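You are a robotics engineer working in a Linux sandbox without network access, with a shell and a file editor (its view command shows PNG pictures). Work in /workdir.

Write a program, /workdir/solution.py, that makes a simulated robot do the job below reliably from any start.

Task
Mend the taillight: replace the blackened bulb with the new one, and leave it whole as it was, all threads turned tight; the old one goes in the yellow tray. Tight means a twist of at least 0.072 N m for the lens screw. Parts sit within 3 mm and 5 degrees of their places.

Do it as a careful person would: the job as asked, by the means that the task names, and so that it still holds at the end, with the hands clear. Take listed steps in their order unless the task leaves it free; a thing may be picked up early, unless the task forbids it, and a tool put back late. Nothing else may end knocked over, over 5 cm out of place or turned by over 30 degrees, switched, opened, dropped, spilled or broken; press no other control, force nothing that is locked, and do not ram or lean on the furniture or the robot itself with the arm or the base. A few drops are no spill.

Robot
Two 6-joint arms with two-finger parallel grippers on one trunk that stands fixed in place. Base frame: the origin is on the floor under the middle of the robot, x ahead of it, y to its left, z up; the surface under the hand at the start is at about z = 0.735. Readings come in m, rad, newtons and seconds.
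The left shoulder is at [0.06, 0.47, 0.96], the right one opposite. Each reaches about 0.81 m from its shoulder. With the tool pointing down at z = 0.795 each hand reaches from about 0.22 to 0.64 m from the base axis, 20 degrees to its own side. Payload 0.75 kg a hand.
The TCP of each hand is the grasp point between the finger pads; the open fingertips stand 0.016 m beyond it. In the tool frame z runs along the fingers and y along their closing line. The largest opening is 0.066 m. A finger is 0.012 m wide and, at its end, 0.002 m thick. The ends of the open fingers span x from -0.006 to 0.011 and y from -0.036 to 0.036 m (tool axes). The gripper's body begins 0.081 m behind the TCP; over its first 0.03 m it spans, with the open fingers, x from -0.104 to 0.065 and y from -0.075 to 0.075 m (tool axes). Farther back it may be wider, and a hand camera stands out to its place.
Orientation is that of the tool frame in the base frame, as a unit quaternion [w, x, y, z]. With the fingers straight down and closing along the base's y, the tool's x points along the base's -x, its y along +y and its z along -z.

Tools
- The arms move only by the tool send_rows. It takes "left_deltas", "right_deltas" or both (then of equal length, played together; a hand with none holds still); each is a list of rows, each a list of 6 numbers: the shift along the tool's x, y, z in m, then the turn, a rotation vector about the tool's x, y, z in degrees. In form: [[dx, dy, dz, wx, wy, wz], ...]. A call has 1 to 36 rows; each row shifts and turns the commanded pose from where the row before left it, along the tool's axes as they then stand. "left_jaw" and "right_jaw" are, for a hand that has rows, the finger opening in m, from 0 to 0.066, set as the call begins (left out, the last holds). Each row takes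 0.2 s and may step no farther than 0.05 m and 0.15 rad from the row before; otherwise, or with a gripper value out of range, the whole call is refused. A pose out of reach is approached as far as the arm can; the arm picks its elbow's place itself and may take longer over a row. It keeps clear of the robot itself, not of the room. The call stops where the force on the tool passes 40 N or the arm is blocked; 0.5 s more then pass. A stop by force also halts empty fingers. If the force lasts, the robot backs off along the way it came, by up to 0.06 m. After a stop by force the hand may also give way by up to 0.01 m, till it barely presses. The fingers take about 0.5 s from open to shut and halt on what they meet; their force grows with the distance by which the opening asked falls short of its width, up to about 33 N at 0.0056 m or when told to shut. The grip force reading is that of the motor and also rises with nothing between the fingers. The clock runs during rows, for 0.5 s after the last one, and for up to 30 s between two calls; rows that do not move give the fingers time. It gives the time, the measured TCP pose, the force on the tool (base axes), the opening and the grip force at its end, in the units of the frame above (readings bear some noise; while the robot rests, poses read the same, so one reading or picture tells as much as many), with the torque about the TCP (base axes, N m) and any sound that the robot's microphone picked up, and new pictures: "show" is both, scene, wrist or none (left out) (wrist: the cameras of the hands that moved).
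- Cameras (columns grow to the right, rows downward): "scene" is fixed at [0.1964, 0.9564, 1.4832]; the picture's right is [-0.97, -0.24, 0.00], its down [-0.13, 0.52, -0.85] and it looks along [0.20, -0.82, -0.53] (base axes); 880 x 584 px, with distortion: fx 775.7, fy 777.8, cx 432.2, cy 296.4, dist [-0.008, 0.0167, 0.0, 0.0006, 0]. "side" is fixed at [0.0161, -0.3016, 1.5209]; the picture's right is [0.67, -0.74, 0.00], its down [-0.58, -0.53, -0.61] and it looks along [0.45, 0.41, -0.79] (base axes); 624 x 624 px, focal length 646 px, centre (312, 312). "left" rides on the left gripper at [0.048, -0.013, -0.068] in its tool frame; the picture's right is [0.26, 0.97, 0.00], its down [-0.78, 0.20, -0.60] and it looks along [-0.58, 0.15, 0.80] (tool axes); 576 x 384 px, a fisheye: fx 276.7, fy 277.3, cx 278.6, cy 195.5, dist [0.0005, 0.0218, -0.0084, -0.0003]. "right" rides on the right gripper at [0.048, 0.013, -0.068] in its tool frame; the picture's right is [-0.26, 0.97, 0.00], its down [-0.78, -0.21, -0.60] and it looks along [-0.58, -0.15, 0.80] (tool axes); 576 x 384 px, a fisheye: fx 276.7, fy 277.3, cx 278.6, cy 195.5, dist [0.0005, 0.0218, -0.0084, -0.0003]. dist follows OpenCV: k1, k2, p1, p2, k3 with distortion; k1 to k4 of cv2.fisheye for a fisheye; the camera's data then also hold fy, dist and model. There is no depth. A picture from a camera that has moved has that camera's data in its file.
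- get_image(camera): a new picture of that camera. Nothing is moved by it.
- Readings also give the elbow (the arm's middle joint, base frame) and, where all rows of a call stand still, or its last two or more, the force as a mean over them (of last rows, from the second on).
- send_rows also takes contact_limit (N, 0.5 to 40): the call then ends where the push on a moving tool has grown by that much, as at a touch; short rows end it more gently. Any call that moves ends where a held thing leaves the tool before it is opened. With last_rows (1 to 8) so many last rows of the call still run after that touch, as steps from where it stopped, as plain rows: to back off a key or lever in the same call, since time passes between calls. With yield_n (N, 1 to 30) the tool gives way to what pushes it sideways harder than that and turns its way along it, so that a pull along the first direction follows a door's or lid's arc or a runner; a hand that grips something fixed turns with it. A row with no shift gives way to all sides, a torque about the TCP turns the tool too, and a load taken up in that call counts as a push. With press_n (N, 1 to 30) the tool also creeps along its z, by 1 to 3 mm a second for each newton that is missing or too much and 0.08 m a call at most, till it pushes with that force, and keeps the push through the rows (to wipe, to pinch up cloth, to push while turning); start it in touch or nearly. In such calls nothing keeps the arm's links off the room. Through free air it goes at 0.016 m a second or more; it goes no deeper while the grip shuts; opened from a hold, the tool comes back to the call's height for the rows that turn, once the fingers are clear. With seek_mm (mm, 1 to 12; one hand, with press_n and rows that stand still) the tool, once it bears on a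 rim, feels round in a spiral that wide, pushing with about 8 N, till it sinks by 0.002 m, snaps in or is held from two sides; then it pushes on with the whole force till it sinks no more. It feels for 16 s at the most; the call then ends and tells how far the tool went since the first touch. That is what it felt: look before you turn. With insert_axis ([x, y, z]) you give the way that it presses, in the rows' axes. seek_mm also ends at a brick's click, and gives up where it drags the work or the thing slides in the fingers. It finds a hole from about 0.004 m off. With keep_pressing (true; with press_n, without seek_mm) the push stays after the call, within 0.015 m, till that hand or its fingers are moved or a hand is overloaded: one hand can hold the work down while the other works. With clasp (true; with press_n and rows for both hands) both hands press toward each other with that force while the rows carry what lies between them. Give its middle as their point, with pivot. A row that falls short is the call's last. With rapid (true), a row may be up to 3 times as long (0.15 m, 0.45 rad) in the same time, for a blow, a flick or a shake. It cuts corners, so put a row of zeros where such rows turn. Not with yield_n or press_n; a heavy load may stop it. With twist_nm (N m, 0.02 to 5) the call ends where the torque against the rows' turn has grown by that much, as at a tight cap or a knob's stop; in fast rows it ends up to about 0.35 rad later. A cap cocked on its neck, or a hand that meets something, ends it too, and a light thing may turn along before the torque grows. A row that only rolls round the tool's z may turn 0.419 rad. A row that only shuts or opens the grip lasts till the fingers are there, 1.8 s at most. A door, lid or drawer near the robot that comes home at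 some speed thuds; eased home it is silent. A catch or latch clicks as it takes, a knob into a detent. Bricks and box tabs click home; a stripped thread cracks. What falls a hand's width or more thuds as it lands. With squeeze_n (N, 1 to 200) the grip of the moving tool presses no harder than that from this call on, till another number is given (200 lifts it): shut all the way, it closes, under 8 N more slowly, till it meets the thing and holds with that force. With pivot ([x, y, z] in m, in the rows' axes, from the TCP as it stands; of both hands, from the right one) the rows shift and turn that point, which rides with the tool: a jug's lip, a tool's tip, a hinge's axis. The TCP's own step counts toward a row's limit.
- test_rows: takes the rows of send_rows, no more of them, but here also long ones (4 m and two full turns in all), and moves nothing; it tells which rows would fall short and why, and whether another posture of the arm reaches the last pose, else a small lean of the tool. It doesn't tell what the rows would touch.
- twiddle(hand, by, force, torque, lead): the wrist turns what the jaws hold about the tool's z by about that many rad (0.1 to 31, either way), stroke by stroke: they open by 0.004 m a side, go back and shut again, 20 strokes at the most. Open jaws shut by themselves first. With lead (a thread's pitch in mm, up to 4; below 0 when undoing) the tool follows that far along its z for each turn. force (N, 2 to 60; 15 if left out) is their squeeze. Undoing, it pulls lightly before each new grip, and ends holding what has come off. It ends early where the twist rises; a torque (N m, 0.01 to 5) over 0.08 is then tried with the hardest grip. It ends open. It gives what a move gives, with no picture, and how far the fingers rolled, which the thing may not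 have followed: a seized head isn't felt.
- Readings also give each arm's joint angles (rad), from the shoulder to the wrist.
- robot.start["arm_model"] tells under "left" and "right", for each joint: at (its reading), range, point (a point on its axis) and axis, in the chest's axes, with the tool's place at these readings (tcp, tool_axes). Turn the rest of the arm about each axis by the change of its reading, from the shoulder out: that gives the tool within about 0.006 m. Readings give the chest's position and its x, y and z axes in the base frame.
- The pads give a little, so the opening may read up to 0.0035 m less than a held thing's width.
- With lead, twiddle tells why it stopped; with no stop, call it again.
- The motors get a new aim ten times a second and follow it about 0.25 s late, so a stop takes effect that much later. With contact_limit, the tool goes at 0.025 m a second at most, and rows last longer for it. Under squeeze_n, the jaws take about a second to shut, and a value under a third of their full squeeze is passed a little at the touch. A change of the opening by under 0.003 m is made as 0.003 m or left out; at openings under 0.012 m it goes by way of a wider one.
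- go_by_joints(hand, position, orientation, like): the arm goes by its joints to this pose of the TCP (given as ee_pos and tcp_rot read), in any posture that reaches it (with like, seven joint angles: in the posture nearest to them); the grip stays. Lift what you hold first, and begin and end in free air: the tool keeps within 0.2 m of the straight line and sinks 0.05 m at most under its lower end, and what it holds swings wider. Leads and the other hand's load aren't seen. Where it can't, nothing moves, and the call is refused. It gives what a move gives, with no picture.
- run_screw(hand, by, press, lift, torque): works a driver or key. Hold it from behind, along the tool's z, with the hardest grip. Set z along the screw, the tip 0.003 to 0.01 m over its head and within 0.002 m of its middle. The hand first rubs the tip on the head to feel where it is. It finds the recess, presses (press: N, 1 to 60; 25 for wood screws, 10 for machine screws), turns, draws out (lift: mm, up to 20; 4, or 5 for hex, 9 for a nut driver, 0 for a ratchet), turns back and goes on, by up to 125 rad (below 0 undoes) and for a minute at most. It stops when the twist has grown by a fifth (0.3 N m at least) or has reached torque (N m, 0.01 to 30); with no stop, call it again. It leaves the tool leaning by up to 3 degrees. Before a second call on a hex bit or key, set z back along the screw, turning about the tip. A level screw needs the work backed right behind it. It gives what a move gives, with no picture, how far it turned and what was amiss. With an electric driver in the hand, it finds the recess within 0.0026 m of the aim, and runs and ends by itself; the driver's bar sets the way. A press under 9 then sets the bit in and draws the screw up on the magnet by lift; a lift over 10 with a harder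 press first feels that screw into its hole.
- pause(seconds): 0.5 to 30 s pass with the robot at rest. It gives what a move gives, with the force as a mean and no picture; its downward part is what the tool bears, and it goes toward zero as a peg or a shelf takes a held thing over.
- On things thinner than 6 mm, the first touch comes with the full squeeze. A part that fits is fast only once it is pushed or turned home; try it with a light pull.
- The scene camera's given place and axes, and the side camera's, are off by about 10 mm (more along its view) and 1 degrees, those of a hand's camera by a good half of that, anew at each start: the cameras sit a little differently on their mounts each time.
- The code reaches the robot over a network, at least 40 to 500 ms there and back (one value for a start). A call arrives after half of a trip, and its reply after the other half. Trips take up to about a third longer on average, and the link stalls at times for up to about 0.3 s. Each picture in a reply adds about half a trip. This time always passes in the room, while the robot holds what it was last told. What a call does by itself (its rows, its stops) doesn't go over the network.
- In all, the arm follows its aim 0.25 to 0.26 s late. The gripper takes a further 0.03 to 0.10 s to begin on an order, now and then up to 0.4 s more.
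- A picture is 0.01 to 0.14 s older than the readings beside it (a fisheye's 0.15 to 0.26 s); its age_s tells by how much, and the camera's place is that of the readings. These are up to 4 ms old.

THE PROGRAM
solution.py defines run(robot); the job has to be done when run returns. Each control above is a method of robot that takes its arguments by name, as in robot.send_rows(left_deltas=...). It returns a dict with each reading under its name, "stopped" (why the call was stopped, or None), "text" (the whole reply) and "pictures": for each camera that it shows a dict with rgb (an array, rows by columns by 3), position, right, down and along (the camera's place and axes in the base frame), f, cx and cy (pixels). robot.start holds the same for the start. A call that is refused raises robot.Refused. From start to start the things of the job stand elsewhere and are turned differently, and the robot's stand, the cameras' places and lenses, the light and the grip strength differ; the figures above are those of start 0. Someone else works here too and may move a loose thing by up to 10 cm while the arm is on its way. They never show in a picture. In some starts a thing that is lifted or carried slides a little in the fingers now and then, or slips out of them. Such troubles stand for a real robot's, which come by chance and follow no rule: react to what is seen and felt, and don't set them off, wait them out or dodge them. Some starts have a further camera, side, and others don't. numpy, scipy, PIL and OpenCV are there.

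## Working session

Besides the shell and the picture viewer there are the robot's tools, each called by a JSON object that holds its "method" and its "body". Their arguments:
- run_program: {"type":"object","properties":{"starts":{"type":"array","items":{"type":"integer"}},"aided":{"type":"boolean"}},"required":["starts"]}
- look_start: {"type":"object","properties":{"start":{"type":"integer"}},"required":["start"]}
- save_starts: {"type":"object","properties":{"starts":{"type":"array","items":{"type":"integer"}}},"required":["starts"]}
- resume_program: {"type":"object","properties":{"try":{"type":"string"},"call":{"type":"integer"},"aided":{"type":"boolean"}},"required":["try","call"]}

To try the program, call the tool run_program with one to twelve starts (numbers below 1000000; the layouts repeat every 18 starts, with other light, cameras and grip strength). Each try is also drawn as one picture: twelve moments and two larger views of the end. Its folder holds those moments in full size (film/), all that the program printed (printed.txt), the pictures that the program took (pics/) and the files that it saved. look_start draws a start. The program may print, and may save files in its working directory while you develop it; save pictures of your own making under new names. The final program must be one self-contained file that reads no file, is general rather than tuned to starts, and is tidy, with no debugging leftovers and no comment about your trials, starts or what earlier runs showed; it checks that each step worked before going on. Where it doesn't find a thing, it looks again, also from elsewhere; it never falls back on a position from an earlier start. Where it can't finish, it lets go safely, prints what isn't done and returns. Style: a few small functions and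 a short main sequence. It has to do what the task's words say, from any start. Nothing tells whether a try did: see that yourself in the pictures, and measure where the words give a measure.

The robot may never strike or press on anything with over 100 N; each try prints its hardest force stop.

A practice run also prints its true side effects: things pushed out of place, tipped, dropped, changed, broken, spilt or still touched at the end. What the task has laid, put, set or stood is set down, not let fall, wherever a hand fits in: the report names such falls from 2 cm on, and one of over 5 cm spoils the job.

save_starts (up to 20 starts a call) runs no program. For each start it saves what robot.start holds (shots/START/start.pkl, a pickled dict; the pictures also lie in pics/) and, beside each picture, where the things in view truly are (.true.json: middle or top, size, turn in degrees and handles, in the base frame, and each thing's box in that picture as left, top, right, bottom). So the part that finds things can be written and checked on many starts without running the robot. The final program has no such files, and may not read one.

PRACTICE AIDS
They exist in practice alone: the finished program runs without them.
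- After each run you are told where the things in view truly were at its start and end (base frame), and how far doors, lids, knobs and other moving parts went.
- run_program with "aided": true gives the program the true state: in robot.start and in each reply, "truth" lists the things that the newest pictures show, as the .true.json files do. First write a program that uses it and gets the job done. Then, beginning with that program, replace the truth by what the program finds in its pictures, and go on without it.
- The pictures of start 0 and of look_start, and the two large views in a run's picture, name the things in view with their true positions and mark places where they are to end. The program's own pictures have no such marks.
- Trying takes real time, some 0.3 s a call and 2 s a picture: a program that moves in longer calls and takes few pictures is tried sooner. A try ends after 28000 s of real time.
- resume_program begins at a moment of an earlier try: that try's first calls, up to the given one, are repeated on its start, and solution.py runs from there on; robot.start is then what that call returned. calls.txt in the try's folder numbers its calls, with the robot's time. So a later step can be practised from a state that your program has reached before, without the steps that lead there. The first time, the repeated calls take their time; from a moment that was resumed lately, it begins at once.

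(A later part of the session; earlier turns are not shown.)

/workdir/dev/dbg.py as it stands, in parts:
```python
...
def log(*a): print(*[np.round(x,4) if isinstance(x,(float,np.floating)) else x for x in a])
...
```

{"method": "run_program", "body": {"starts": [108,100,103,105,109], "aided": true}}

```text
start 108: the program ran to its end; ended at 1695 s after 889 calls; force stops 0; side effects: none; picture: runs/051_start108/film.png
truly, at the start (base frame, m): taillight body middle [0.442, -0.035, 0.767], turned -112.0 degrees; red tail lens middle [0.448, -0.037, 0.773], turned -112.0 degrees; new bulb middle [0.343, -0.149, 0.754], turned 124.0 degrees; lens screw middle [0.465, 0.005, 0.787], turned -112.0 degrees; lens screw middle [0.431, -0.08, 0.787], turned -112.0 degrees; yellow tray top [0.442, 0.173, 0.749], turned -90.0 degrees; orange cross screwdriver middle [0.29, -0.166, 0.76], turned -90.0 degrees; taillight parts board middle [0.381, -0.027, 0.746], turned -90.0 degrees; taillight leaflet middle [0.706, -0.094, 0.868], turned -107.0 degrees; yellow tray middle [0.442, 0.173, 0.76], turned -90.0 degrees; yellow patch lead middle [0.514, -0.515, 0.737]; yellow plug middle [0.609, -0.479, 0.741], turned -90.0 degrees
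truly, at the end (base frame, m): taillight body middle [0.44, -0.036, 0.767], turned -111.0 degrees; red tail lens middle [0.446, -0.039, 0.773], turned -112.0 degrees; new bulb middle [0.446, -0.039, 0.773], turned 68.0 degrees; lens screw middle [0.463, 0.004, 0.787], turned -84.0 degrees; lens screw middle [0.43, -0.082, 0.787], turned -117.0 degrees; blackened bulb middle [0.425, 0.181, 0.759], turned 143.0 degrees; yellow tray top [0.443, 0.172, 0.749], turned -90.0 degrees; orange cross screwdriver middle [0.291, -0.167, 0.76], turned -90.0 degrees; yellow tray middle [0.443, 0.172, 0.76], turned -90.0 degrees; yellow patch lead middle [0.514, -0.515, 0.737]; orange work shirt middle [0.589, 0.495, 0.781], its own corners (two of the hem, then the upper outer ends) [[0.549, 0.535, 0.737], [0.483, 0.46, 0.737], [0.605, 0.435, 0.736], [0.513, 0.601, 0.736]], the middle of its top edge [0.59, 0.497, 0.737], 12% lying open
[0.361, 0.028, 0.767], 90.0)
[ 885.7 heard: snap ]
  10 885.7 est [ 0.4  0.4 -0.2] F [ 0.3  0.7 15.9] 0.0216 ([0.354, 0.028, 0.773], -91.0, 0) ([0.361, 0.028, 0.767], 90.0)
  17 887.4 est [ 0.3  0.5 -0.7] F [ 0.8  4.1 28. ] 0.0216 ([0.354, 0.028, 0.773], -91.0, 0) ([0.361, 0.028, 0.767], 90.0)
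  24 889.2 est [ -2.5  -7.8 -16.8] F [ 1.4  3.7 32.7] 0.0176 ([0.351, 0.022, 0.773], -91.0, 0) ([0.358, 0.022, 0.767], 91.0)
  let go 897.5 est [-2.8 -8.6 42.1] F [-1.5 -0.6 -0.5] 0.0334 ([0.352, 0.022, 0.773], -91.0, 0) ([0.358, 0.022, 0.767], 90.0)
body right 0.8355 [0.3548 0.0213 0.7945] 90.4641 [0.5235 0.0025]
socket [-0.0916 -0.0896]
== put_on_lens 914.0
body left 0.6667 [0.3552 0.0219 0.794 ] 90.0847 [0.3116 0.3402]
lens left 0.816 [0.3025 0.348  0.7784] -90.4014 [2.5222 1.6649]
pre left 0.8493 [ 0.2245  0.3866 -2.3035] 0.2693
take left 0.0552
in hand 0.9833 [-0.32    0.12    0.0137] [-0.1697 -0.3898  0.0046]
set [-0.8998  0.0825 -1.4582] 0.0552
lens left 0.8896 [0.3554 0.0219 0.7939] -89.7725 [0.4167 1.0082]
== tighten_screw 986.9
lens right 0.8323 [0.3546 0.0204 0.7935] 90.8899 [0.0169 0.3071]
pre right 0.8295 [ 0.3288  0.4424 -0.6787] -0.4764
take right 0.055
head [-0.5496  1.095   3.0243] 0.2666 [0.6218 0.6419 0.4771] (0.792, 29)
ttttShead [-0.8588 -0.2853  1.9183] 0.351 [0.6603 0.6477 0.4757] (0.79, 88)
ttttttttttShead [-1.1803  1.4581 -0.8529] 0.6004 [0.6355 0.656  0.4973] (0.787, 7)
.4 S3 .4 !3 head [ 0.948   0.9737 -1.3958] 0.3898 [0.6233 0.6317 0.4909] (0.787, 3)
.1 S0 .-3 S-3 .-5 == carry 1292.1
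lens left 0.8766 [0.3516 0.028  0.7937] 89.1094 [1.1215 1.3572]
pre left 0.7703 [ 0.1616  0.0401 -1.6609] 0.296
take left 0.0552
set [ 0.2504  0.4725 -0.2008] 0.0552
lens left 0.7843 [0.3574 0.0276 0.7941] -89.7702 [1.1289 0.4453]
== tighten_screw 1353.9
lens right 0.7419 [0.3564 0.0271 0.7942] -89.3547 [0.477  0.1552]
pre right 0.8636 [ 0.8981 -0.2505 -0.9354] -0.4231
take right 0.055
head [0.4982 0.6587 3.8246] 0.1766 [0.6459 0.6452 0.5072] (0.792, 62)
tShead [-1.3309  1.0805  3.0129] 0.0907 [0.6507 0.6122 0.4908] (0.791, -137)
tttShead [-1.1294  0.9718  2.1109] 0.465 [0.644  0.6146 0.4681] (0.79, 41)
tttttttttShead [-0.736   1.1457 -1.367 ] 0.4536 [0.6466 0.6675 0.4599] (0.787, 57)
.38 S36 .30 S28 .28 == carry 1633.0
lens right 0.758 [0.3551 0.0333 0.7945] -89.8893 [ 1.2525 -0.1279]
pre right 0.7143 [-0.8945  1.428  -0.4102] 0.5631
take right 0.0552
set [-1.8766 -0.8236 -0.996 ] 0.0552
lens right 0.8831 [ 0.4497 -0.0401  0.7939] -111.5516 [-0.0646 -0.5285]

start 100: the program ran to its end; ended at 1694 s after 939 calls; force stops 0; side effects: none; picture: runs/051_start100/film.png
truly, at the start (base frame, m): taillight body middle [0.396, -0.02, 0.767], turned -95.0 degrees; red tail lens middle [0.402, -0.02, 0.773], turned -95.0 degrees; new bulb middle [0.314, -0.125, 0.754], turned -45.0 degrees; lens screw middle [0.407, 0.025, 0.787], turned -95.0 degrees; lens screw middle [0.398, -0.066, 0.787], turned -95.0 degrees; yellow tray top [0.378, 0.202, 0.749], turned -88.0 degrees; orange cross screwdriver middle [0.238, -0.142, 0.76], turned -88.0 degrees; taillight parts board middle [0.324, 0.001, 0.746], turned -88.0 degrees; yellow tray middle [0.378, 0.202, 0.76], turned -88.0 degrees; yellow patch lead middle [0.464, -0.465, 0.737];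 yellow plug middle [0.559, -0.429, 0.741], turned -90.0 degrees
truly, at the end (base frame, m): taillight body middle [0.397, -0.021, 0.767], turned -96.0 degrees; red tail lens middle [0.403, -0.021, 0.773], turned -95.0 degrees; new bulb middle [0.403, -0.021, 0.773], turned 84.0 degrees; lens screw middle [0.408, 0.024, 0.787], turned -104.0 degrees; lens screw middle [0.398, -0.067, 0.787], turned -84.0 degrees; blackened bulb middle [0.368, 0.209, 0.759], turned 141.0 degrees; yellow tray top [0.378, 0.201, 0.749], turned -88.0 degrees; yellow tray middle [0.378, 0.201, 0.76], turned -88.0 degrees; orange cross screwdriver middle [0.238, -0.143, 0.76], turned -88.0 degrees; yellow patch lead middle [0.464, -0.465, 0.737]; orange work shirt middle [0.539, 0.545, 0.781], its own corners (two of the hem, then the upper outer ends) [[0.499, 0.585, 0.737], [0.433, 0.51, 0.737], [0.555, 0.485, 0.736], [0.463, 0.651, 0.736]], the middle of its top edge [0.54, 0.547, 0.737], 12% lying open; red patch lead middle [0.464, -0.595, 0.737]; yellow plug middle [0.559, -0.429, 0.741], turned -90.0 degrees; yellow plug middle [0.559, -0.501, 0.741], turned -90.0 degrees
1, 0.767], 89.0)
  10 906.8 est [-0.8 -1.4 -0.3] F [ 0.5  2.1 13.9] 0.0216 ([0.293, 0.05, 0.773], -91.0, 1) ([0.299, 0.05, 0.767], 89.0)
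[ 908.3 heard: snap ]
  17 908.3 est [-0.8 -1.3 -0.9] F [ 0.9  4.6 25.4] 0.0216 ([0.293, 0.05, 0.773], -91.0, 1) ([0.299, 0.05, 0.767], 89.0)
  24 909.9 est [ -2.6  -8.8 -13.8] F [ 0.   3.8 31.5] 0.0184 ([0.291, 0.044, 0.773], -91.0, 0) ([0.298, 0.044, 0.767], 89.0)
  let go 918.2 est [-2.2 -8.4 46.8] F [ 2.1  4.1 -1. ] 0.0344 ([0.291, 0.044, 0.773], -91.0, 0) ([0.298, 0.044, 0.767], 89.0)
body right 0.5574 [0.295  0.0467 0.794 ] 89.9683 [-0.1974  0.1414]
socket [-0.0238 -0.0043]
== put_on_lens 934.1
body left 0.8885 [0.2951 0.0464 0.7949] 89.3179 [0.0268 0.1095]
lens left 0.8385 [0.3034 0.3772 0.7772] -89.6849 [0.0323 0.016 ]
pre left 0.9189 [0.8737 0.3158 1.0521] 0.0523
take left 0.0553
in hand 0.9655 [ 0.2228  0.0766 -0.1569] [-0.1844 -0.0349  0.0269]
set [0.5027 0.268  0.7127] 0.0553
lens left 0.7372 [0.2951 0.0468 0.7939] -90.5181 [-0.3163  0.4022]
== tighten_screw 1007.6
lens right 0.8025 [0.295  0.0463 0.7941] 90.3933 [-0.6916  0.0302]
pre right 0.8977 [0.7615 0.2301 0.189 ] -0.829
take right 0.0552
head [-0.8202  0.3349  4.477 ] 0.1584 [0.7114 0.6315 0.4292] (0.792, 34)
tShead [0.629  0.7795 4.5854] 0.7615 [0.6858 0.6369 0.4494] (0.791, -157)
tttttttttttttttShead [-1.2822  3.5911  0.0176] 0.0638 [0.6776 0.6388 0.4201] (0.787, 22)
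.19 S17 .15 S11 .10 == carry 1265.6
lens left 0.6603 [0.2929 0.0538 0.7941] 87.3609 [-0.451   0.9562]
pre left 0.7838 [0.0199 0.2509 0.1641] 0.1136
take left 0.0553
set [-0.0205  1.5893  0.1987] 0.0553
lens left 0.7516 [0.2931 0.0569 0.7943] -90.0688 [0.2236 0.697 ]
== tighten_screw 1320.8
lens right 0.7756 [0.2932 0.056  0.7952] -89.3318 [0.243 0.515]
pre right 0.8977 [ 0.1557 -0.5456 -1.1493] -0.6933
take right 0.0552
head [-1.0522 -0.4133  4.2313] 0.1261 [0.6984 0.6539 0.4362] (0.792, 39)
ttShead [-0.1804  1.2845  4.3117] 0.2126 [0.6934 0.6413 0.4345] (0.791, -36)
ttShead [-1.0506  1.0792  3.3882] 0.3715 [0.7091 0.6613 0.3923] (0.79, -88)
tttttttttShead [-0.6717  2.3947  0.0313] 0.2107 [0.7086 0.6564 0.4012] (0.787, 18)
.13 S12 .1 t-2 .-3 head [-0.854   0.617  -0.0036] 0.6024 [0.7169 0.6965 0.3916] (0.787, -3)
.-4 S-5 .-6 t-8 .-9 == carry 1638.8
lens right 0.878 [0.2898 0.064  0.7944] -91.6101 [ 0.4192 -0.6144]
pre right 0.9718 [-0.7054  1.1533 -0.2237] -0.1901
take right 0.0553
set [-0.0841 -0.4742 -0.4782] 0.0553
lens right 0.9408 [ 0.407  -0.0193  0.7941] -94.6269 [-0.0561  0.3219]

start 103: the program ran to its end; ended at 1683 s after 958 calls; force stops 1, the hardest at 40 N; side effects: none; picture: runs/051_start103/film.png
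truly, at the start (base frame, m): taillight body middle [0.383, 0.029, 0.767], turned -73.0 degrees; red tail lens middle [0.389, 0.031, 0.773], turned -73.0 degrees; new bulb middle [0.563, -0.096, 0.754], turned 5.0 degrees; lens screw middle [0.375, 0.075, 0.787], turned -73.0 degrees; lens screw middle [0.402, -0.013, 0.787], turned -73.0 degrees; yellow tray top [0.474, 0.186, 0.749], turned -84.0 degrees; orange cross screwdriver middle [0.36, -0.168, 0.76], turned -84.0 degrees; yellow tray middle [0.474, 0.186, 0.76], turned -84.0 degrees; taillight parts board middle [0.435, -0.019, 0.746], turned -84.0 degrees
truly, at the end (base frame, m): taillight body middle [0.337, 0.099, 0.767], turned -86.0 degrees; red tail lens middle [0.344, 0.1, 0.773], turned -86.0 degrees; new bulb middle [0.358, 0.089, 0.762], turned -174.0 degrees; lens screw middle [0.34, 0.146, 0.787], turned -146.0 degrees; lens screw middle [0.347, 0.054, 0.787], turned -137.0 degrees; blackened bulb middle [0.452, 0.207, 0.759], turned 70.0 degrees; yellow tray top [0.473, 0.186, 0.749], turned -84.0 degrees; taillight parts board middle [0.435, -0.019, 0.746], turned -84.0 degrees; yellow tray middle [0.473, 0.186, 0.76], turned -84.0 degrees; orange cross screwdriver middle [0.36, -0.167, 0.76], turned -84.0 degrees; taillight leaflet middle [0.779, 0.036, 0.868], turned -88.0 degrees
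dy right 0.7825 [0.3463 0.0884 0.7939] 92.0359 [-0.5999 -0.2395]
socket [0.7492 0.6731]
fit_bulb: the new bulb is not in the socket
== fit_bulb 903.9
body right 0.7785 [0.3463 0.0886 0.7945] 92.0036 [-0.6466 -0.3247]
socket [0.7979 0.6566]
bulb [0.3309 0.1057 0.7639] 0.8154 [0.7539 0.6735 0.5856] [ 0.0034 -0.8994 -0.437 ] 0.6894
fit_bulb: the new bulb is out of reach
TROUBLE fit_bulb
== put_on_lens 934.6
body left 0.7778 [0.3458 0.0886 0.7938] 89.1726 [0.4722 0.2354]
lens left 0.8986 [0.3049 0.3505 0.7759] -89.5851 [ 0.5826 -0.0306]
pre left 0.8088 [ 0.3664 -0.9746  0.002 ] -0.0448
take left 0.0554
in hand 0.9259 [ 0.1634  0.1484 -0.6595] [-0.0609 -0.3517 -0.0263]
set [-0.731   0.4947 -1.0991] 0.0554
lens left 0.9184 [0.3449 0.0895 0.794 ] -90.9263 [ 1.0169 -0.1266]
== tighten_screw 1008.0
lens right 0.7607 [0.345  0.0895 0.7947] 91.8455 [-0.5565  0.7838]
pre right 0.875 [-0.0366 -0.576  -0.946 ] -0.8574
take right 0.0554
head [1.7381 1.1302 3.0581] 0.0548 [0.6176 0.6835 0.47  ] (0.792, 4)
ttttttttttttttttShead [-5.1109  2.3595 -1.4783] 0.2027 [0.725  0.7663 0.3583] (0.787, -46)
.-47 S-47 .-49 S-49 .-51 == carry 1236.4
lens left 0.8792 [0.3399 0.0969 0.7942] 88.7032 [0.9754 0.6733]
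pre left 0.8261 [ 0.0712  1.5734 -2.3284] 0.9375
take left 0.0554
set [-0.1743  0.7889  0.0391] 0.0554
lens left 0.6986 [0.3465 0.0914 0.794 ] -90.7925 [ 1.5123 -0.834 ]
== tighten_screw 1292.2
lens right 0.7625 [0.3468 0.0906 0.7939] -87.9963 [-0.5645  0.1849]
pre right 0.7955 [-0.7203  0.3968 -1.0279] -1.0816
take right 0.0554
head [1.5316 0.9573 2.9902] 0.2059 [0.6021 0.6713 0.4873] (0.792, 17)
ttttttttttttttttShead [-2.3975 -0.784  -1.5179] 0.1329 [0.6965 0.7483 0.4009] (0.787, -24)
.-25 S-26 tighten_screw: the left arm stopped: stopped in row 3 (left hand): the held thing left the tool; the commanded pose is now the measured one
== tighten_screw 1510.5
lens right 0.7256 [0.3444 0.0932 0.7932] -86.4435 [-1.735  -0.9697]
pre right 0.8636 [-0.6152  0.1994 -1.2329] -0.9657
take right 0.0554
head [ 0.5478  1.2492 -1.4975] 0.2232 [0.6252 0.7059 0.4704] (0.787, -26)
.-28 S-29 !-58 head [-0.3349  0.5246 -2.1307] 0.2015 [0.6334 0.7231 0.4541] (0.787, -57)
.-58 t-59 .-59 t-60 .-60 head [-3.5939  0.9563 -1.49  ] 0.1354 [0.6858 0.7616 0.3785] (0.787, -60)
.-60 S-59 .-59 tighten_screw: the left arm stopped: stopped in row 3 (left hand): the force on the tool passed its limit at 40 N (the readings are from after the stop); the commanded pose is now the measured one
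TROUBLE tighten_screw

start 105: the program ran to its end; ended at 1216 s after 714 calls; force stops 0; side effects: none; picture: runs/051_start105/film.png
truly, at the start (base frame, m): taillight body middle [0.388, -0.032, 0.767], turned -67.0 degrees; red tail lens middle [0.394, -0.03, 0.773], turned -67.0 degrees; new bulb middle [0.297, -0.137, 0.754], turned 112.0 degrees; lens screw middle [0.376, 0.013, 0.787], turned -67.0 degrees; lens screw middle [0.412, -0.072, 0.787], turned -67.0 degrees; yellow tray top [0.378, 0.132, 0.749], turned 56.0 degrees; yellow tray middle [0.378, 0.132, 0.76], turned 56.0 degrees; taillight parts board middle [0.339, 0.0, 0.746], turned -96.0 degrees; taillight leaflet middle [0.672, 0.041, 0.868], turned -96.0 degrees; orange cross screwdriver middle [0.236, -0.13, 0.76], turned -96.0 degrees; orange work shirt middle [0.539, 0.495, 0.781], its own corners (two of the hem, then the upper outer ends) [[0.499, 0.535, 0.737], [0.433, 0.461, 0.737], [0.555, 0.435, 0.736], [0.463, 0.602, 0.736]], the middle of its top edge [0.54, 0.497, 0.737], 12% lying open
truly, at the end (base frame, m): taillight body middle [0.311, 0.386, 0.757], turned 89.0 degrees; red tail lens middle [0.309, 0.386, 0.767], turned 88.0 degrees; new bulb middle [0.298, -0.138, 0.754], turned 112.0 degrees; lens screw middle [0.305, 0.34, 0.782], turned 38.0 degrees; lens screw middle [0.306, 0.431, 0.79], turned -70.0 degrees; yellow tray top [0.428, 0.224, 0.749], turned 18.0 degrees; yellow tray middle [0.428, 0.224, 0.76], turned 18.0 degrees; orange work shirt middle [0.539, 0.495, 0.781], its own corners (two of the hem, then the upper outer ends) [[0.499, 0.535, 0.737], [0.433, 0.461, 0.737], [0.555, 0.435, 0.736], [0.463, 0.602, 0.736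]], the middle of its top edge [0.54, 0.497, 0.737], 12% lying open; orange cross screwdriver middle [0.236, -0.131, 0.76], turned -96.0 degrees; yellow patch lead middle [0.464, -0.515, 0.737]; taillight parts board middle [0.34, -0.001, 0.746], turned -96.0 degrees; yellow plug middle [0.559, -0.479, 0.741], turned -90.0 degrees; red patch lead middle [0.464, -0.645, 0.737]
1.1501 3.6469] 0.1531 [0.6186 0.6244 0.5761] (0.792, -70)
== take_off_lens 583.9
lens left 0.5733 [ 0.3212 -0.044   0.794 ] 88.6243 [ 0.4807 -0.2768]
lens left 0.8054 [ 0.3209 -0.0429  0.7933] -91.8141 [0.1346 1.626 ]
pre left 1.0 [-0.27   -0.3533 -0.5621] 0.4441
take left 0.0553
take_off_lens: the left arm stopped: stopped in row 7 (left hand): the held thing left the tool; the commanded pose is now the measured one
== take_off_lens 638.8
lens left 0.731 [ 0.3215 -0.0424  0.7968] 88.437 [ 3.5251 -1.5558]
pre left 1.0 [-0.2031 -1.0263 -1.1158] -0.1086
take left 0.0555
set [ 2.2667 -0.803   4.5708] 0.0553
lens left 0.8889 [0.3404 0.3777 0.7848] -90.0066 [1.4625 0.3094]
== carry 711.7
lens left 0.7055 [0.339  0.3797 0.7876] 87.1561 [0.2527 6.1962]
pre left 0.75 [ 3.7846  2.5885 -4.9669] 5.6866
take left 0.0555
set [-0.2639 -1.6181  2.6576] 0.0555
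lens left 0.8511 [ 0.3205 -0.0429  0.7933] -91.5275 [0.3355 0.8676]
== undo_screw 771.6
lens right 0.7564 [ 0.3203 -0.043   0.7937] -91.4488 [-0.7168 -0.2277]
pre right 0.8409 [-0.0151  0.6944 -1.2353] -0.6517
take right 0.0553
head [-0.1003 -0.2059  2.6488] 0.0852 [0.7202 0.6843 0.4719] (0.792, -34)
!head [ 5.9387 -2.0872  4.1605] 0.5868 [0.5993 0.5993 0.6217] (0.792, -51)
.....head [ 0.0704 -0.6012  3.7481] 0.1756 [0.6838 0.645  0.5158] (0.792, -32)
== take_off_lens 894.3
lens left 0.619 [ 0.3233 -0.0413  0.7941] -93.0458 [ 1.9993 -0.0313]
pre left 1.0 [-0.1371 -0.4965 -1.1916] 0.0142
take left 0.0553
set [ 1.8599 -0.5913  3.5606] 0.0553
lens left 0.931 [0.341  0.3754 0.7846] -89.6785 [0.9922 0.2363]
== carry 964.6
lens left 0.9524 [0.3408 0.3754 0.7846] -89.8486 [0.7572 0.454 ]
pre left 0.625 [-2.8189  6.7185 -3.8893] 0.0969
take left 0.0553
set [ 1.2199 -1.4507  5.3495] 0.0553
lens left 0.8511 [ 0.3206 -0.0408  0.7934] 90.0787 [0.3843 0.7232]
== undo_screw 1025.2
lens right 0.7597 [ 0.321  -0.0414  0.7933] 90.3798 [-1.0816  0.0266]
pre right 0.7841 [-0.8143  1.0144 -0.8613] -0.2718
take right 0.0551
head [ 1.4598 -0.6324  4.1448] 0.06 [0.6095 0.6138 0.5296] (0.792, -23)
!head [-2.9509  2.6935  3.9788] 0.0715 [0.6717 0.6675 0.4761] (0.792, -34)
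.....head [-0.7731 -0.4888  2.7441] 0.2928 [0.6696 0.6157 0.5043] (0.792, -48)
== take_off_lens 1143.8
lens left 0.8188 [ 0.3164 -0.0369  0.7933] 89.7068 [-0.169  0.673]
pre left 0.9706 [ 0.2989 -1.1951  0.0566] 0.2752
take left 0.0553
set [ 2.8757 -1.2753  2.9811] 0.0555
lens left 0.8235 [0.3068 0.3851 0.7873] -91.5125 [-6.7308 -0.1526]
TROUBLE the lens does not come off

start 109: the program ran to its end; ended at 1784 s after 1113 calls; force stops 1, the hardest at 42 N; side effects: none; picture: runs/051_start109/film.png
truly, at the start (base frame, m): taillight body middle [0.406, 0.06, 0.767], turned -76.0 degrees; red tail lens middle [0.413, 0.061, 0.773], turned -76.0 degrees; new bulb middle [0.348, -0.147, 0.754], turned 75.0 degrees; lens screw middle [0.402, 0.106, 0.787], turned -76.0 degrees; lens screw middle [0.423, 0.017, 0.787], turned -76.0 degrees; yellow tray top [0.425, 0.221, 0.749], turned -90.0 degrees; orange cross screwdriver middle [0.272, -0.118, 0.76], turned -90.0 degrees; taillight parts board middle [0.364, 0.022, 0.746], turned -90.0 degrees; yellow tray middle [0.425, 0.221, 0.76], turned -90.0 degrees; taillight leaflet middle [0.719, 0.061, 0.868], turned -101.0 degrees; orange work shirt middle [0.589, 0.495, 0.781], its own corners (two of the hem, then the upper outer ends) [[0.549, 0.535, 0.737], [0.483, 0.46, 0.737], [0.605, 0.435, 0.736], [0.513, 0.601, 0.736]], the middle of its top edge [0.59, 0.497, 0.737], 12% lying open
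truly, at the end (base frame, m): taillight body middle [0.406, 0.062, 0.767], turned -77.0 degrees; red tail lens middle [0.412, 0.063, 0.773], turned -77.0 degrees; new bulb middle [0.412, 0.063, 0.773], turned 103.0 degrees; lens screw middle [0.402, 0.108, 0.787], turned -157.0 degrees; lens screw middle [0.422, 0.018, 0.787], turned 113.0 degrees; blackened bulb middle [0.416, 0.225, 0.759], turned 167.0 degrees; yellow tray top [0.425, 0.22, 0.749], turned -90.0 degrees; yellow tray middle [0.425, 0.22, 0.76], turned -90.0 degrees; orange cross screwdriver middle [0.273, -0.119, 0.76], turned -90.0 degrees; yellow patch lead middle [0.514, -0.515, 0.737]; orange work shirt middle [0.589, 0.495, 0.781], its own corners (two of the hem, then the upper outer ends) [[0.549, 0.535, 0.737], [0.483, 0.46, 0.737], [0.605, 0.435, 0.736], [0.513, 0.601, 0.736]], the middle of its top edge [0.59, 0.497, 0.737], 12% lying open
5   0.4664]
== tighten_screw 887.3
lens right 0.8797 [0.3511 0.0523 0.7942] 99.4969 [-0.6295  0.0834]
pre right 0.8409 [-0.8601 -0.7355 -1.2553] -0.2696
take right 0.0552
head [0.5186 0.4685 3.3257] 0.2558 [0.6676 0.7364 0.3101] (0.792, -149)
Shead [-0.8553  1.7699  3.6955] 0.1649 [0.6586 0.7339 0.3213] (0.792, 124)
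Shead [-4.2078  2.5374  2.6768] 0.0782 [0.6714 0.7817 0.2858] (0.791, -12)
Shead [-3.7345  2.9378  2.314 ] 0.5377 [0.655  0.7653 0.2913] (0.791, -131)
Shead [-4.2066  2.0055  2.2375] 0.0303 [0.671  0.7759 0.2971] (0.791, 96)
Shead [-3.0212  2.2186  1.7917] 0.3356 [0.69   0.7718 0.3037] (0.79, -19)
Shead [-3.6894  2.6742  1.6663] 0.2149 [0.7137 0.7916 0.2676] (0.79, -149)
tttShead [-0.8143  2.2378  0.6382] 0.1981 [0.6565 0.7567 0.3088] (0.789, -2)
.-60 t-120 .-178 t125 .67 head [-0.6796 -0.0076  1.3391] 0.1727 [0.6768 0.7779 0.3163] (0.788, 68)
ttttShead [ 0.1692  1.8218 -1.3604] 0.2657 [0.6673 0.7366 0.321 ] (0.787, -135)
.-155 S-156 .-166 S-169 .-173 == carry 1276.2
lens left 0.2273 [0.338  0.0627 0.7885] 99.3683 [0.3823 0.3917]
lens left 0.8571 [0.3262 0.0719 0.7944] -81.566 [ 0.7486 -0.9144]
pre left 0.625 [-0.4979  0.8387 -1.3021] 0.1797
take left 0.0552
set [-0.8085  0.4646  3.1291] 0.0552
lens left 0.7843 [0.3446 0.0555 0.7934] -78.3908 [-0.7538  0.5512]
== tighten_screw 1341.0
lens right 0.7625 [0.3456 0.0555 0.7945] -78.6648 [-0.3833  0.1295]
pre right 0.8864 [-1.6046 -0.1342 -1.3496] 0.208
take right 0.0552
head [ 1.4453 -0.5174  2.7011] 0.1714 [0.6708 0.7083 0.327 ] (0.792, -36)
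Shead [-3.835   2.8228  3.4599] 0.0445 [0.689  0.7482 0.28  ] (0.791, -165)
Shead [-0.1362  0.4014  3.5449] 0.1345 [0.6675 0.7453 0.3051] (0.791, 147)
Shead [-2.3156  1.4404  2.9269] 0.2012 [0.6726 0.778  0.2984] (0.791, 50)
Shead [-2.2002  1.69    3.314 ] 0.2949 [0.6532 0.7847 0.3033] (0.791, -32)
Shead [-1.8702  1.2041  2.7589] 0.1361 [0.6536 0.7444 0.295 ] (0.791, -93)
Shead [-2.8306  1.3023  2.2346] 0.1581 [0.6959 0.78   0.2842] (0.791, 156)
Shead [-1.0235  1.2678  1.9117] 0.3029 [0.6597 0.744  0.3075] (0.79, 85)
tttttttttttt!head [ 5.4345 -0.5877 -2.4761] 0.326 [0.5842 0.7031 0.4096] (0.787, -74)
.-75 S-77 !-76 head [ 0.0138  0.8685 -1.4963] 0.149 [0.6809 0.7499 0.3243] (0.787, -76)
.-77 S-77 .-78 S-80 .-81 == carry 1733.2
lens left 0.6842 [0.3329 0.0672 0.7933] -79.6844 [-0.4056  0.8784]
pre left 0.9722 [-0.2282 -1.0833 -1.2074] 0.015
take left 0.0552
set [-0.3474  0.2345 -1.4291] 0.0552
lens left 0.7027 [0.4152 0.0658 0.7928] -76.0356 [-2.3829  0.4383]
```

```bash
cd /workdir
cp dev/steps.py dev/steps_v3.py
sed -n '/== discard/,/== put_on/p' runs/051_start103/printed.txt | cut -c1-200; echo; sed -n '/== discard/,/== put_on/p' runs/051_start108/printed.txt | cut -c1-200
```

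```text
== discard_bulb 623.1
body left 0.7235 [0.3472 0.0891 0.7938] 90.9509 [0.5366 0.1041]
socket [0.2291 0.1784]
body right 0.8673 [0.3468 0.0884 0.7943] 93.8224 [-0.5755 -0.2442]
take left 0.0216
[ 674.1 heard: pop ]
pull 8 [ 2.2941 -5.3071 12.5726] [ 1.3 -0.3 -4.5] 0.0216 [-2.3 -0.3 19.2]
pull 12 [  5.682  -10.8531  24.041 ] [-0.4 -0.1 -5.1] 0.0216 [ 1.1 -0.4 26.4]
tray [0.464  0.1831 0.749 ] (array([0.4497, 0.1965, 0.749 ]), np.False_)
tray [0.4497 0.1965 0.749 ] (array([0.4398, 0.203 , 0.749 ]), np.False_)
set [-0.0503 -0.0235  1.6261] 0.0216
in tray [0.7432 0.6866]
== fit_bulb 730.5
body right 0.8706 [0.3463 0.0881 0.7942] 93.9106 [-0.5744 -0.2566]
socket [0.7163 0.7587]
bulb [ 0.5496 -0.0982  0.7555] 0.4256 [0.6439 0.7309 0.789 ] [ 0.9652  0.1022 -0.2407] 0.7377
grasp 0 0.9
down [-0.5541  1.1672  1.0001]
take right 0.0216
  high 811.8 est [-0.2  0.3 32.1] F [ 1.   0.8 -1.1] 0.0213 ([0.354, 0.088, 0.805], -86.0, 7) ([0.359, 0.09, 0.767], 92.0)
  over 816.5 est [ 0.7  0.  12.8] F [ 0.7  1.3 -0.6] 0.0213 ([0.354, 0.088, 0.785], -86.0, 7) ([0.359, 0.09, 0.767], 92.0)
  down 824.7 est [2.3 3.2 7.3] F [-0.8  0.9  9. ] 0.0213 ([0.356, 0.092, 0.78], -86.0, 7) ([0.36, 0.092, 0.767], 92.0)
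  over 835.2 est [-0.8  1.5 11.7] F [ 0.9  0.9 -1.4] 0.0216 ([0.353, 0.089, 0.784], -86.0, 6) ([0.359, 0.09, 0.767], 92.0)
  down 839.5 est [2.6 3.9 7.5] F [ 0.4 -0.3  8. ] 0.0216 ([0.356, 0.092, 0.78], -86.0, 7) ([0.36, 0.092, 0.767], 92.0)
  over 848.5 est [ 0.2 -1.9 12.6] F [ 2.5  4.4 -2.3] 0.0216 ([0.354, 0.086, 0.785], -86.0, 7) ([0.357, 0.088, 0.767], 90.0)
  down 852.8 est [0.9 0.2 7.5] F [-0.5 -0.3  8.6] 0.0216 ([0.355, 0.088, 0.78], -86.0, 7) ([0.358, 0.089, 0.767], 90.0)
  over 860.5 est [ 1.8  0.1 12.6] F [ 1.   1.3 -1.9] 0.0216 ([0.356, 0.088, 0.785], -86.0, 7) ([0.357, 0.088, 0.767], 90.0)
  down 864.7 est [3.1 2.9 8.3] F [0.7 0.1 8. ] 0.0216 ([0.357, 0.091, 0.781], -86.0, 8) ([0.358, 0.089, 0.767], 90.0)
  over 869.1 est [-2.1  0.6 12.4] F [ 1.6  2.3 -2. ] 0.0216 ([0.351, 0.089, 0.785], -86.0, 7) ([0.357, 0.087, 0.767], 90.0)
  down 873.4 est [-1.2  2.8  7.8] F [-0.8  0.4  7.6] 0.0216 ([0.353, 0.091, 0.781], -86.0, 8) ([0.358, 0.088, 0.767], 90.0)
  10 875.0 est [-1.3  2.9  7.8] F [ 0.5  1.1 17.2] 0.0216 ([0.353, 0.091, 0.781], -86.0, 8) ([0.358, 0.088, 0.767], 90.0)
  17 876.5 est [-3.9  3.   5.3] F [-1.5  0.  30.7] 0.0213 ([0.351, 0.091, 0.78], -86.0, 13) ([0.358, 0.088, 0.767], 90.0)
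  let go 884.0 est [-4.5  3.4 66.3] F [ 2.1  1.9 -2.1] 0.0372 ([0.336, 0.097, 0.761], 16.0, 78) ([0.358, 0.089, 0.767], 90.0)
body right 0.7825 [0.3463 0.0884 0.7939] 92.0359 [-0.5999 -0.2395]
socket [0.7492 0.6731]
fit_bulb: the new bulb is not in the socket
== fit_bulb 903.9
body right 0.7785 [0.3463 0.0886 0.7945] 92.0036 [-0.6466 -0.3247]
socket [0.7979 0.6566]
bulb [0.3309 0.1057 0.7639] 0.8154 [0.7539 0.6735 0.5856] [ 0.0034 -0.8994 -0.437 ] 0.6894
fit_bulb: the new bulb is out of reach
TROUBLE fit_bulb
== put_on_lens 934.6

== discard_bulb 699.9
body left 0.8 [0.3571 0.0285 0.7937] 90.045 [0.1055 0.489 ]
socket [0.2338 0.1984]
body right 0.7368 [0.3572 0.0272 0.7948] 90.4976 [0.778  0.0228]
take left 0.0216
[ 758.3 heard: pop ]
pull 8 [ 4.1683 -6.6963 15.4022] [ 0.7 -1.7 -3.9] 0.0216 [ 2.   2.8 19.2]
pull 12 [  5.7322 -12.2764  27.8943] [ 0.  -1.6 -4.5] 0.0216 [ 1.4  2.8 26.9]
tray [0.443  0.1715 0.749 ] (array([0.4467, 0.1723, 0.749 ]), np.True_)
set [-0.9335 -0.5908 -1.0188] 0.0216
in tray [0.757  0.6443]
== fit_bulb 808.3
body right 0.6743 [0.3573 0.0271 0.7939] 90.485 [ 0.2015 -0.385 ]
socket [0.9238 0.7961]
bulb [ 0.3512 -0.1566  0.7551] 0.2439 [0.7251 0.7571 0.7844] [-0.5447  0.8137 -0.2029] 0.8297
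grasp 0 0.9
down [0.4484 0.515  1.0843]
take right 0.0216
  high 871.1 est [-0.4 -0.8 31.6] F [-2.7 -1.4 -0.7] 0.0216 ([0.354, 0.026, 0.804], -90.0, 0) ([0.36, 0.028, 0.767], 90.0)
  over 874.9 est [ 0.2 -0.2 13.2] F [-0.1 -0.6  0. ] 0.0216 ([0.355, 0.027, 0.786], -91.0, 1) ([0.36, 0.028, 0.767], 90.0)
  down 883.8 est [-0.   0.6  0.8] F [1.  1.9 6. ] 0.0216 ([0.354, 0.028, 0.774], -91.0, 0) ([0.361, 0.028, 0.767], 90.0)
[ 885.7 heard: snap ]
  10 885.7 est [ 0.4  0.4 -0.2] F [ 0.3  0.7 15.9] 0.0216 ([0.354, 0.028, 0.773], -91.0, 0) ([0.361, 0.028, 0.767], 90.0)
  17 887.4 est [ 0.3  0.5 -0.7] F [ 0.8  4.1 28. ] 0.0216 ([0.354, 0.028, 0.773], -91.0, 0) ([0.361, 0.028, 0.767], 90.0)
  24 889.2 est [ -2.5  -7.8 -16.8] F [ 1.4  3.7 32.7] 0.0176 ([0.351, 0.022, 0.773], -91.0, 0) ([0.358, 0.022, 0.767], 91.0)
  let go 897.5 est [-2.8 -8.6 42.1] F [-1.5 -0.6 -0.5] 0.0334 ([0.352, 0.022, 0.773], -91.0, 0) ([0.358, 0.022, 0.767], 90.0)
body right 0.8355 [0.3548 0.0213 0.7945] 90.4641 [0.5235 0.0025]
socket [-0.0916 -0.0896]
== put_on_lens 914.0
```

```bash
cd /workdir; sed -n '1,/== take_off_lens 638/p' runs/051_start105/printed.txt | cut -c1-200; for s in 100 103 108 109; do echo "--- $s"; sed -n '1,/== discard/p' runs/051_start$s/printed.txt | grep -E "head|==|spot|set|: " | cut -c1-160; done
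```

```text
== get_ready 0.0
calibrate left 0.9091 [-10.0072   2.0426   7.5268] [ 0.     -0.1881  0.2648 -0.4888 -0.5957  0.5407] [0.7226 1.1034 0.6678 0.7774 0.2292 0.2099 0.2147 0.2931] [ 0.3939 -0.0305] -66.5862
calibrate right 0.9635 [-4.9177 -7.1915  7.312 ] [-0.     -0.2409  0.0832  2.0532  1.054  -0.7593] [0.676  0.9002 0.2732 0.5823 0.9963 0.5774 0.333 ] [ 0.3855 -0.025 ] -65.6142
align [-0.0703 -1.0079]
spot [ 0.32  -0.046] -90.0
== carry 111.6
lens right 0.8766 [ 0.3933 -0.031   0.7944] -66.3743 [-0.0549 -0.1198]
pre right 0.7681 [-0.6444  0.4739 -2.0799] -0.3909
take right 0.0553
set [-0.1781 -0.5176 -1.8389] 0.0553
lens left 0.8456 [ 0.3197 -0.0468  0.7934] -89.9306 [0.1574 0.48  ]
== undo_screw 160.1
lens right 0.7308 [ 0.3193 -0.0464  0.7936] -89.8342 [-0.3849  0.1799]
pre right 0.8977 [ 0.214   0.2256 -0.9621] -0.5676
take right 0.0551
head [ 1.4522 -0.429  -0.6915] 0.1408 [0.6468 0.6557 0.5404] (0.787, 0)
.................head [-0.2029  1.1103  3.3484] 0.1229 [0.6422 0.5934 0.5187] (0.792, -59)
== carry 329.2
lens left 0.7785 [ 0.3195 -0.0461  0.7938] -90.3266 [0.283  0.0235]
pre left 0.9853 [-0.0505 -0.7297 -1.5922] 0.0885
take left 0.0553
carry: the left arm stopped: stopped in row 6 (left hand): the held thing left the tool; the commanded pose is now the measured one
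== carry 364.9
lens left 0.7877 [ 0.3191 -0.0449  0.7937] -90.2545 [0.6733 0.6613]
pre left 0.9853 [-0.263  -0.7697 -2.1366] 0.1121
take left 0.0553
set [-0.548   2.3608 -1.555 ] 0.0553
lens left 0.7027 [ 0.3199 -0.0445  0.794 ] 90.1141 [ 0.1445 -0.1382]
== undo_screw 411.5
lens right 0.8333 [ 0.3192 -0.0445  0.7936] 90.1787 [-0.5144  0.0434]
pre right 0.8864 [ 0.343   0.4165 -1.377 ] -0.5631
take right 0.0551
head [ 0.4319 -0.4468 -1.0329] 0.3113 [0.7151 0.6781 0.526 ] (0.787, 0)
.................head [1.6664 1.1501 3.6469] 0.1531 [0.6186 0.6244 0.5761] (0.792, -70)
== take_off_lens 583.9
lens left 0.5733 [ 0.3212 -0.044   0.794 ] 88.6243 [ 0.4807 -0.2768]
lens left 0.8054 [ 0.3209 -0.0429  0.7933] -91.8141 [0.1346 1.626 ]
pre left 1.0 [-0.27   -0.3533 -0.5621] 0.4441
take left 0.0553
take_off_lens: the left arm stopped: stopped in row 7 (left hand): the held thing left the tool; the commanded pose is now the measured one
== take_off_lens 638.8
--- 100
== get_ready 0.0
spot [0.293 0.053] -90.0
== carry 122.3
set [-1.853  -0.2365 -0.1259] 0.0553
== undo_screw 176.1
head [-0.6489 -0.6366 -0.0732] 0.2274 [0.7078 0.6433 0.4247] (0.787, 0)
.................head [ 1.1678 -0.1539  5.1781] 0.1817 [0.6747 0.5641 0.4556] (0.792, 33)
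== carry 361.6
set [0.5522 0.0839 0.2375] 0.0553
== undo_screw 418.1
head [-1.4712  0.4287 -0.1686] 0.3876 [0.685  0.6466 0.4285] (0.787, 0)
.................head [ 1.138  -0.9063  4.6991] 0.4039 [0.6533 0.5785 0.4484] (0.792, 33)
== take_off_lens 603.4
set [ 1.6184 -0.3273  1.5623] 0.0553
== discard_bulb 685.5
--- 103
== get_ready 0.0
spot [0.347 0.089] -90.0
== carry 115.6
set [ 0.1023  1.175  -1.67  ] 0.0554
== undo_screw 164.8
head [ 1.0409  1.7441 -1.9376] 0.0563 [0.6223 0.6855 0.4787] (0.787, 0)
................head [ 0.5781 -1.9634  2.5783] 0.2373 [0.645  0.6977 0.4721] (0.792, 0)
== carry 333.5
set [-0.4569 -0.2371  0.4275] 0.0551
== undo_screw 388.3
head [ 1.5051  1.1416 -1.1046] 0.2448 [0.6003 0.669  0.476 ] (0.787, 1)
................head [-0.1305 -1.9322  3.6233] 0.2191 [0.6591 0.6973 0.4529] (0.792, 4)
== take_off_lens 558.1
set [ 1.372  -0.2414  1.5329] 0.0554
== discard_bulb 623.1
--- 108
== get_ready 0.0
spot [0.356 0.026] -90.0
== carry 126.6
set [-0.0772 -0.3235 -1.0707] 0.0552
== undo_screw 181.4
head [-0.4842 -0.4056 -0.8383] 0.1348 [0.653  0.6465 0.4917] (0.787, 0)
.................head [ 0.1702 -2.1364  3.4742] 0.4571 [0.5841 0.6539 0.5142] (0.792, 61)
== carry 372.1
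set [-0.3863  1.2069 -2.7431] 0.0552
== undo_screw 431.0
head [ 0.5967  0.5995 -1.9164] 0.3701 [0.6539 0.7108 0.4785] (0.787, 0)
.................head [ 1.5845 -2.5591  2.9592] 0.284 [0.6147 0.6687 0.4931] (0.792, 47)
== take_off_lens 621.5
set [ 0.5483 -0.5342 -0.2341] 0.0552
== discard_bulb 699.9
--- 109
== get_ready 0.0
spot [0.347 0.053] -78.5408
== carry 108.9
set [-0.1137  0.6265 -1.4606] 0.0552
== undo_screw 151.8
head [ 0.292   0.2696 -1.8979] 0.4308 [0.6511 0.7693 0.3302] (0.787, 0)
.................head [ 2.6238 -0.0739  3.1576] 0.4399 [0.5996 0.7371 0.3432] (0.792, -50)
== carry 321.0
set [ 1.0911 -0.7373 -0.1689] 0.0552
== undo_screw 371.2
head [ 1.1533  0.3903 -0.6921] 0.1651 [0.6626 0.7642 0.3319] (0.787, 0)
.................head [1.5349 0.5086 3.3117] 0.2155 [0.6156 0.7381 0.3252] (0.792, -56)
== take_off_lens 540.3
set [ 2.0485 -0.4456  0.4331] 0.0552
== discard_bulb 605.8
```

```bash
cd /workdir/dev; cat > v2.py <<'E'
import pickle,sys
z=pickle.load(open(f'/workdir/runs/{sys.argv[1]}/log.pkl','rb')); a,b=map(float,sys.argv[2:4]); last=None
for i,l in enumerate(z['log']):
    if a<=l['t']<=b:
        s=[(x['name'][-4:],*x['centre'],x['yaw'],x['tilt']) for x in l['truth'] or [] if any(n in x['name'] for n in('lens','body'))]
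        s=' '.join('%s(%.0f %.0f %.0f y%.0f t%d)'%(n,x*1e3,y*1e3,zz*1e3,yw,t) for n,x,y,zz,yw,t in sorted(s))
        if s!=last: print(i,l['t'],l['tag'][0][:9],s)
        last=s
if len(sys.argv)>4: print([x for x in z['log'][40]['truth'] if 'screw' in x['name']][:1])
E
python3 v2.py 051_start105 310 1300 1; grep -n "heard" ../runs/051_start*/printed.txt | cut -c1-120; grep -n "40 N\|stopped" ../runs/051_start109/printed.txt | cut -c1-200
```

```text
43 317.0 find_head body(314 -45 767 y-91 t0) crew(320 -91 787 y-91 t0) crew(321 1 792 y-150 t0) lens(320 -45 773 y-91 t0)
46 338.4 look_at body(313 -45 767 y-90 t0) crew(320 -91 787 y-90 t0) crew(320 1 792 y-150 t0) lens(320 -45 773 y-90 t0)
49 368.9 look_at body(313 -45 767 y-90 t0) crew(320 -91 787 y-90 t0) crew(320 1 792 y-142 t0) lens(320 -45 773 y-90 t0)
52 408.4 look_at body(326 -44 767 y90 t0) crew(320 -90 792 y38 t0) crew(320 2 787 y90 t0) lens(320 -44 773 y90 t0)
57 445.2 find_head body(326 -43 767 y90 t0) crew(320 -89 792 y38 t0) crew(320 3 787 y90 t0) lens(320 -43 773 y90 t0)
60 571.5 find_head body(328 -42 767 y89 t0) crew(320 -88 792 y37 t0) crew(322 4 792 y19 t0) lens(321 -43 773 y89 t0)
63 593.8 look_at body(327 -43 767 y89 t0) crew(320 -88 792 y37 t0) crew(322 4 792 y19 t0) lens(321 -43 774 y89 t0)
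73 644.0 look_at body(327 -41 767 y89 t0) crew(320 -87 792 y55 t0) crew(324 3 792 y62 t3) lens(322 -41 776 y88 t2)
80 708.6 look_at body(346 379 757 y90 t0) crew(339 333 782 y56 t0) crew(339 425 782 y67 t0) lens(340 379 764 y90 t0)
85 766.9 look_at body(314 -42 767 y-92 t0) crew(319 -88 792 y-115 t0) crew(322 4 792 y-126 t0) lens(321 -42 774 y-92 t0)
90 802.2 find_head body(315 -42 767 y-91 t0) crew(320 -88 792 y-114 t0) crew(322 4 792 y-125 t0) lens(321 -42 773 y-91 t0)
93 831.5 find_head body(320 -43 767 y-93 t0) crew(324 -90 792 y-116 t0) crew(329 2 792 y-144 t0) lens(326 -43 774 y-93 t0)
96 881.6 find_head body(320 -44 767 y-93 t0) crew(324 -90 792 y-116 t0) crew(329 2 792 y-125 t0) lens(326 -44 774 y-93 t0)
99 903.9 look_at body(318 -40 767 y-93 t0) crew(322 -86 792 y-116 t0) crew(326 5 792 y-124 t0) lens(324 -41 774 y-93 t0)
106 961.5 look_at body(333 377 757 y-90 t0) crew(339 423 782 y-123 t0) crew(340 331 782 y-113 t0) lens(340 377 764 y-90 t0)
111 1020.4 look_at body(327 -40 767 y90 t0) crew(321 -86 792 y57 t0) crew(321 6 792 y67 t0) lens(321 -40 774 y90 t0)
116 1056.0 find_head body(327 -40 767 y90 t0) crew(320 -86 792 y57 t0) crew(321 6 792 y67 t0) lens(321 -40 773 y90 t0)
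117 1058.4 find_head body(327 -40 767 y90 t0) crew(321 -86 792 y57 t0) crew(321 6 792 y67 t0) lens(321 -40 773 y90 t0)
119 1080.5 find_head body(325 -37 767 y90 t0) crew(318 9 792 y56 t0) crew(319 -83 792 y57 t0) lens(319 -38 774 y90 t0)
122 1131.5 find_head body(324 -38 767 y90 t0) crew(318 -84 792 y57 t0) crew(318 8 792 y42 t0) lens(318 -38 774 y90 t0)
125 1153.4 look_at body(324 -36 767 y90 t0) crew(317 10 792 y41 t0) crew(318 -82 792 y57 t0) lens(317 -36 774 y90 t0)
132 1212.5 look_at body(311 386 757 y89 t0) crew(305 340 782 y38 t5) crew(306 431 790 y-70 t25) lens(309 386 767 y88 t7)
[{'name': 'lens screw', 'centre': [0.32, 0.0, 0.787], 'size': [0.009, 0.009, 0.024], 'yaw': -90.0, 'tilt': 0, 'foot_top_z': [0.775, 0.799]}]
../runs/051_start100/printed.txt:42:[ 736.9 heard: pop ]
../runs/051_start100/printed.txt:67:[ 908.3 heard: snap ]
../runs/051_start103/printed.txt:41:[ 674.1 heard: pop ]
../runs/051_start108/printed.txt:41:[ 758.3 heard: pop ]
../runs/051_start108/printed.txt:57:[ 885.7 heard: snap ]
../runs/051_start109/printed.txt:41:[ 657.6 heard: pop ]
../runs/051_start109/printed.txt:58:[ 785.0 heard: snap ]
60:fit_bulb: the right arm stopped: stopped in row 3 (right hand): the force on the tool passed its limit at 42 N (the readings are from after the stop); the commanded pose is now the measured one
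```

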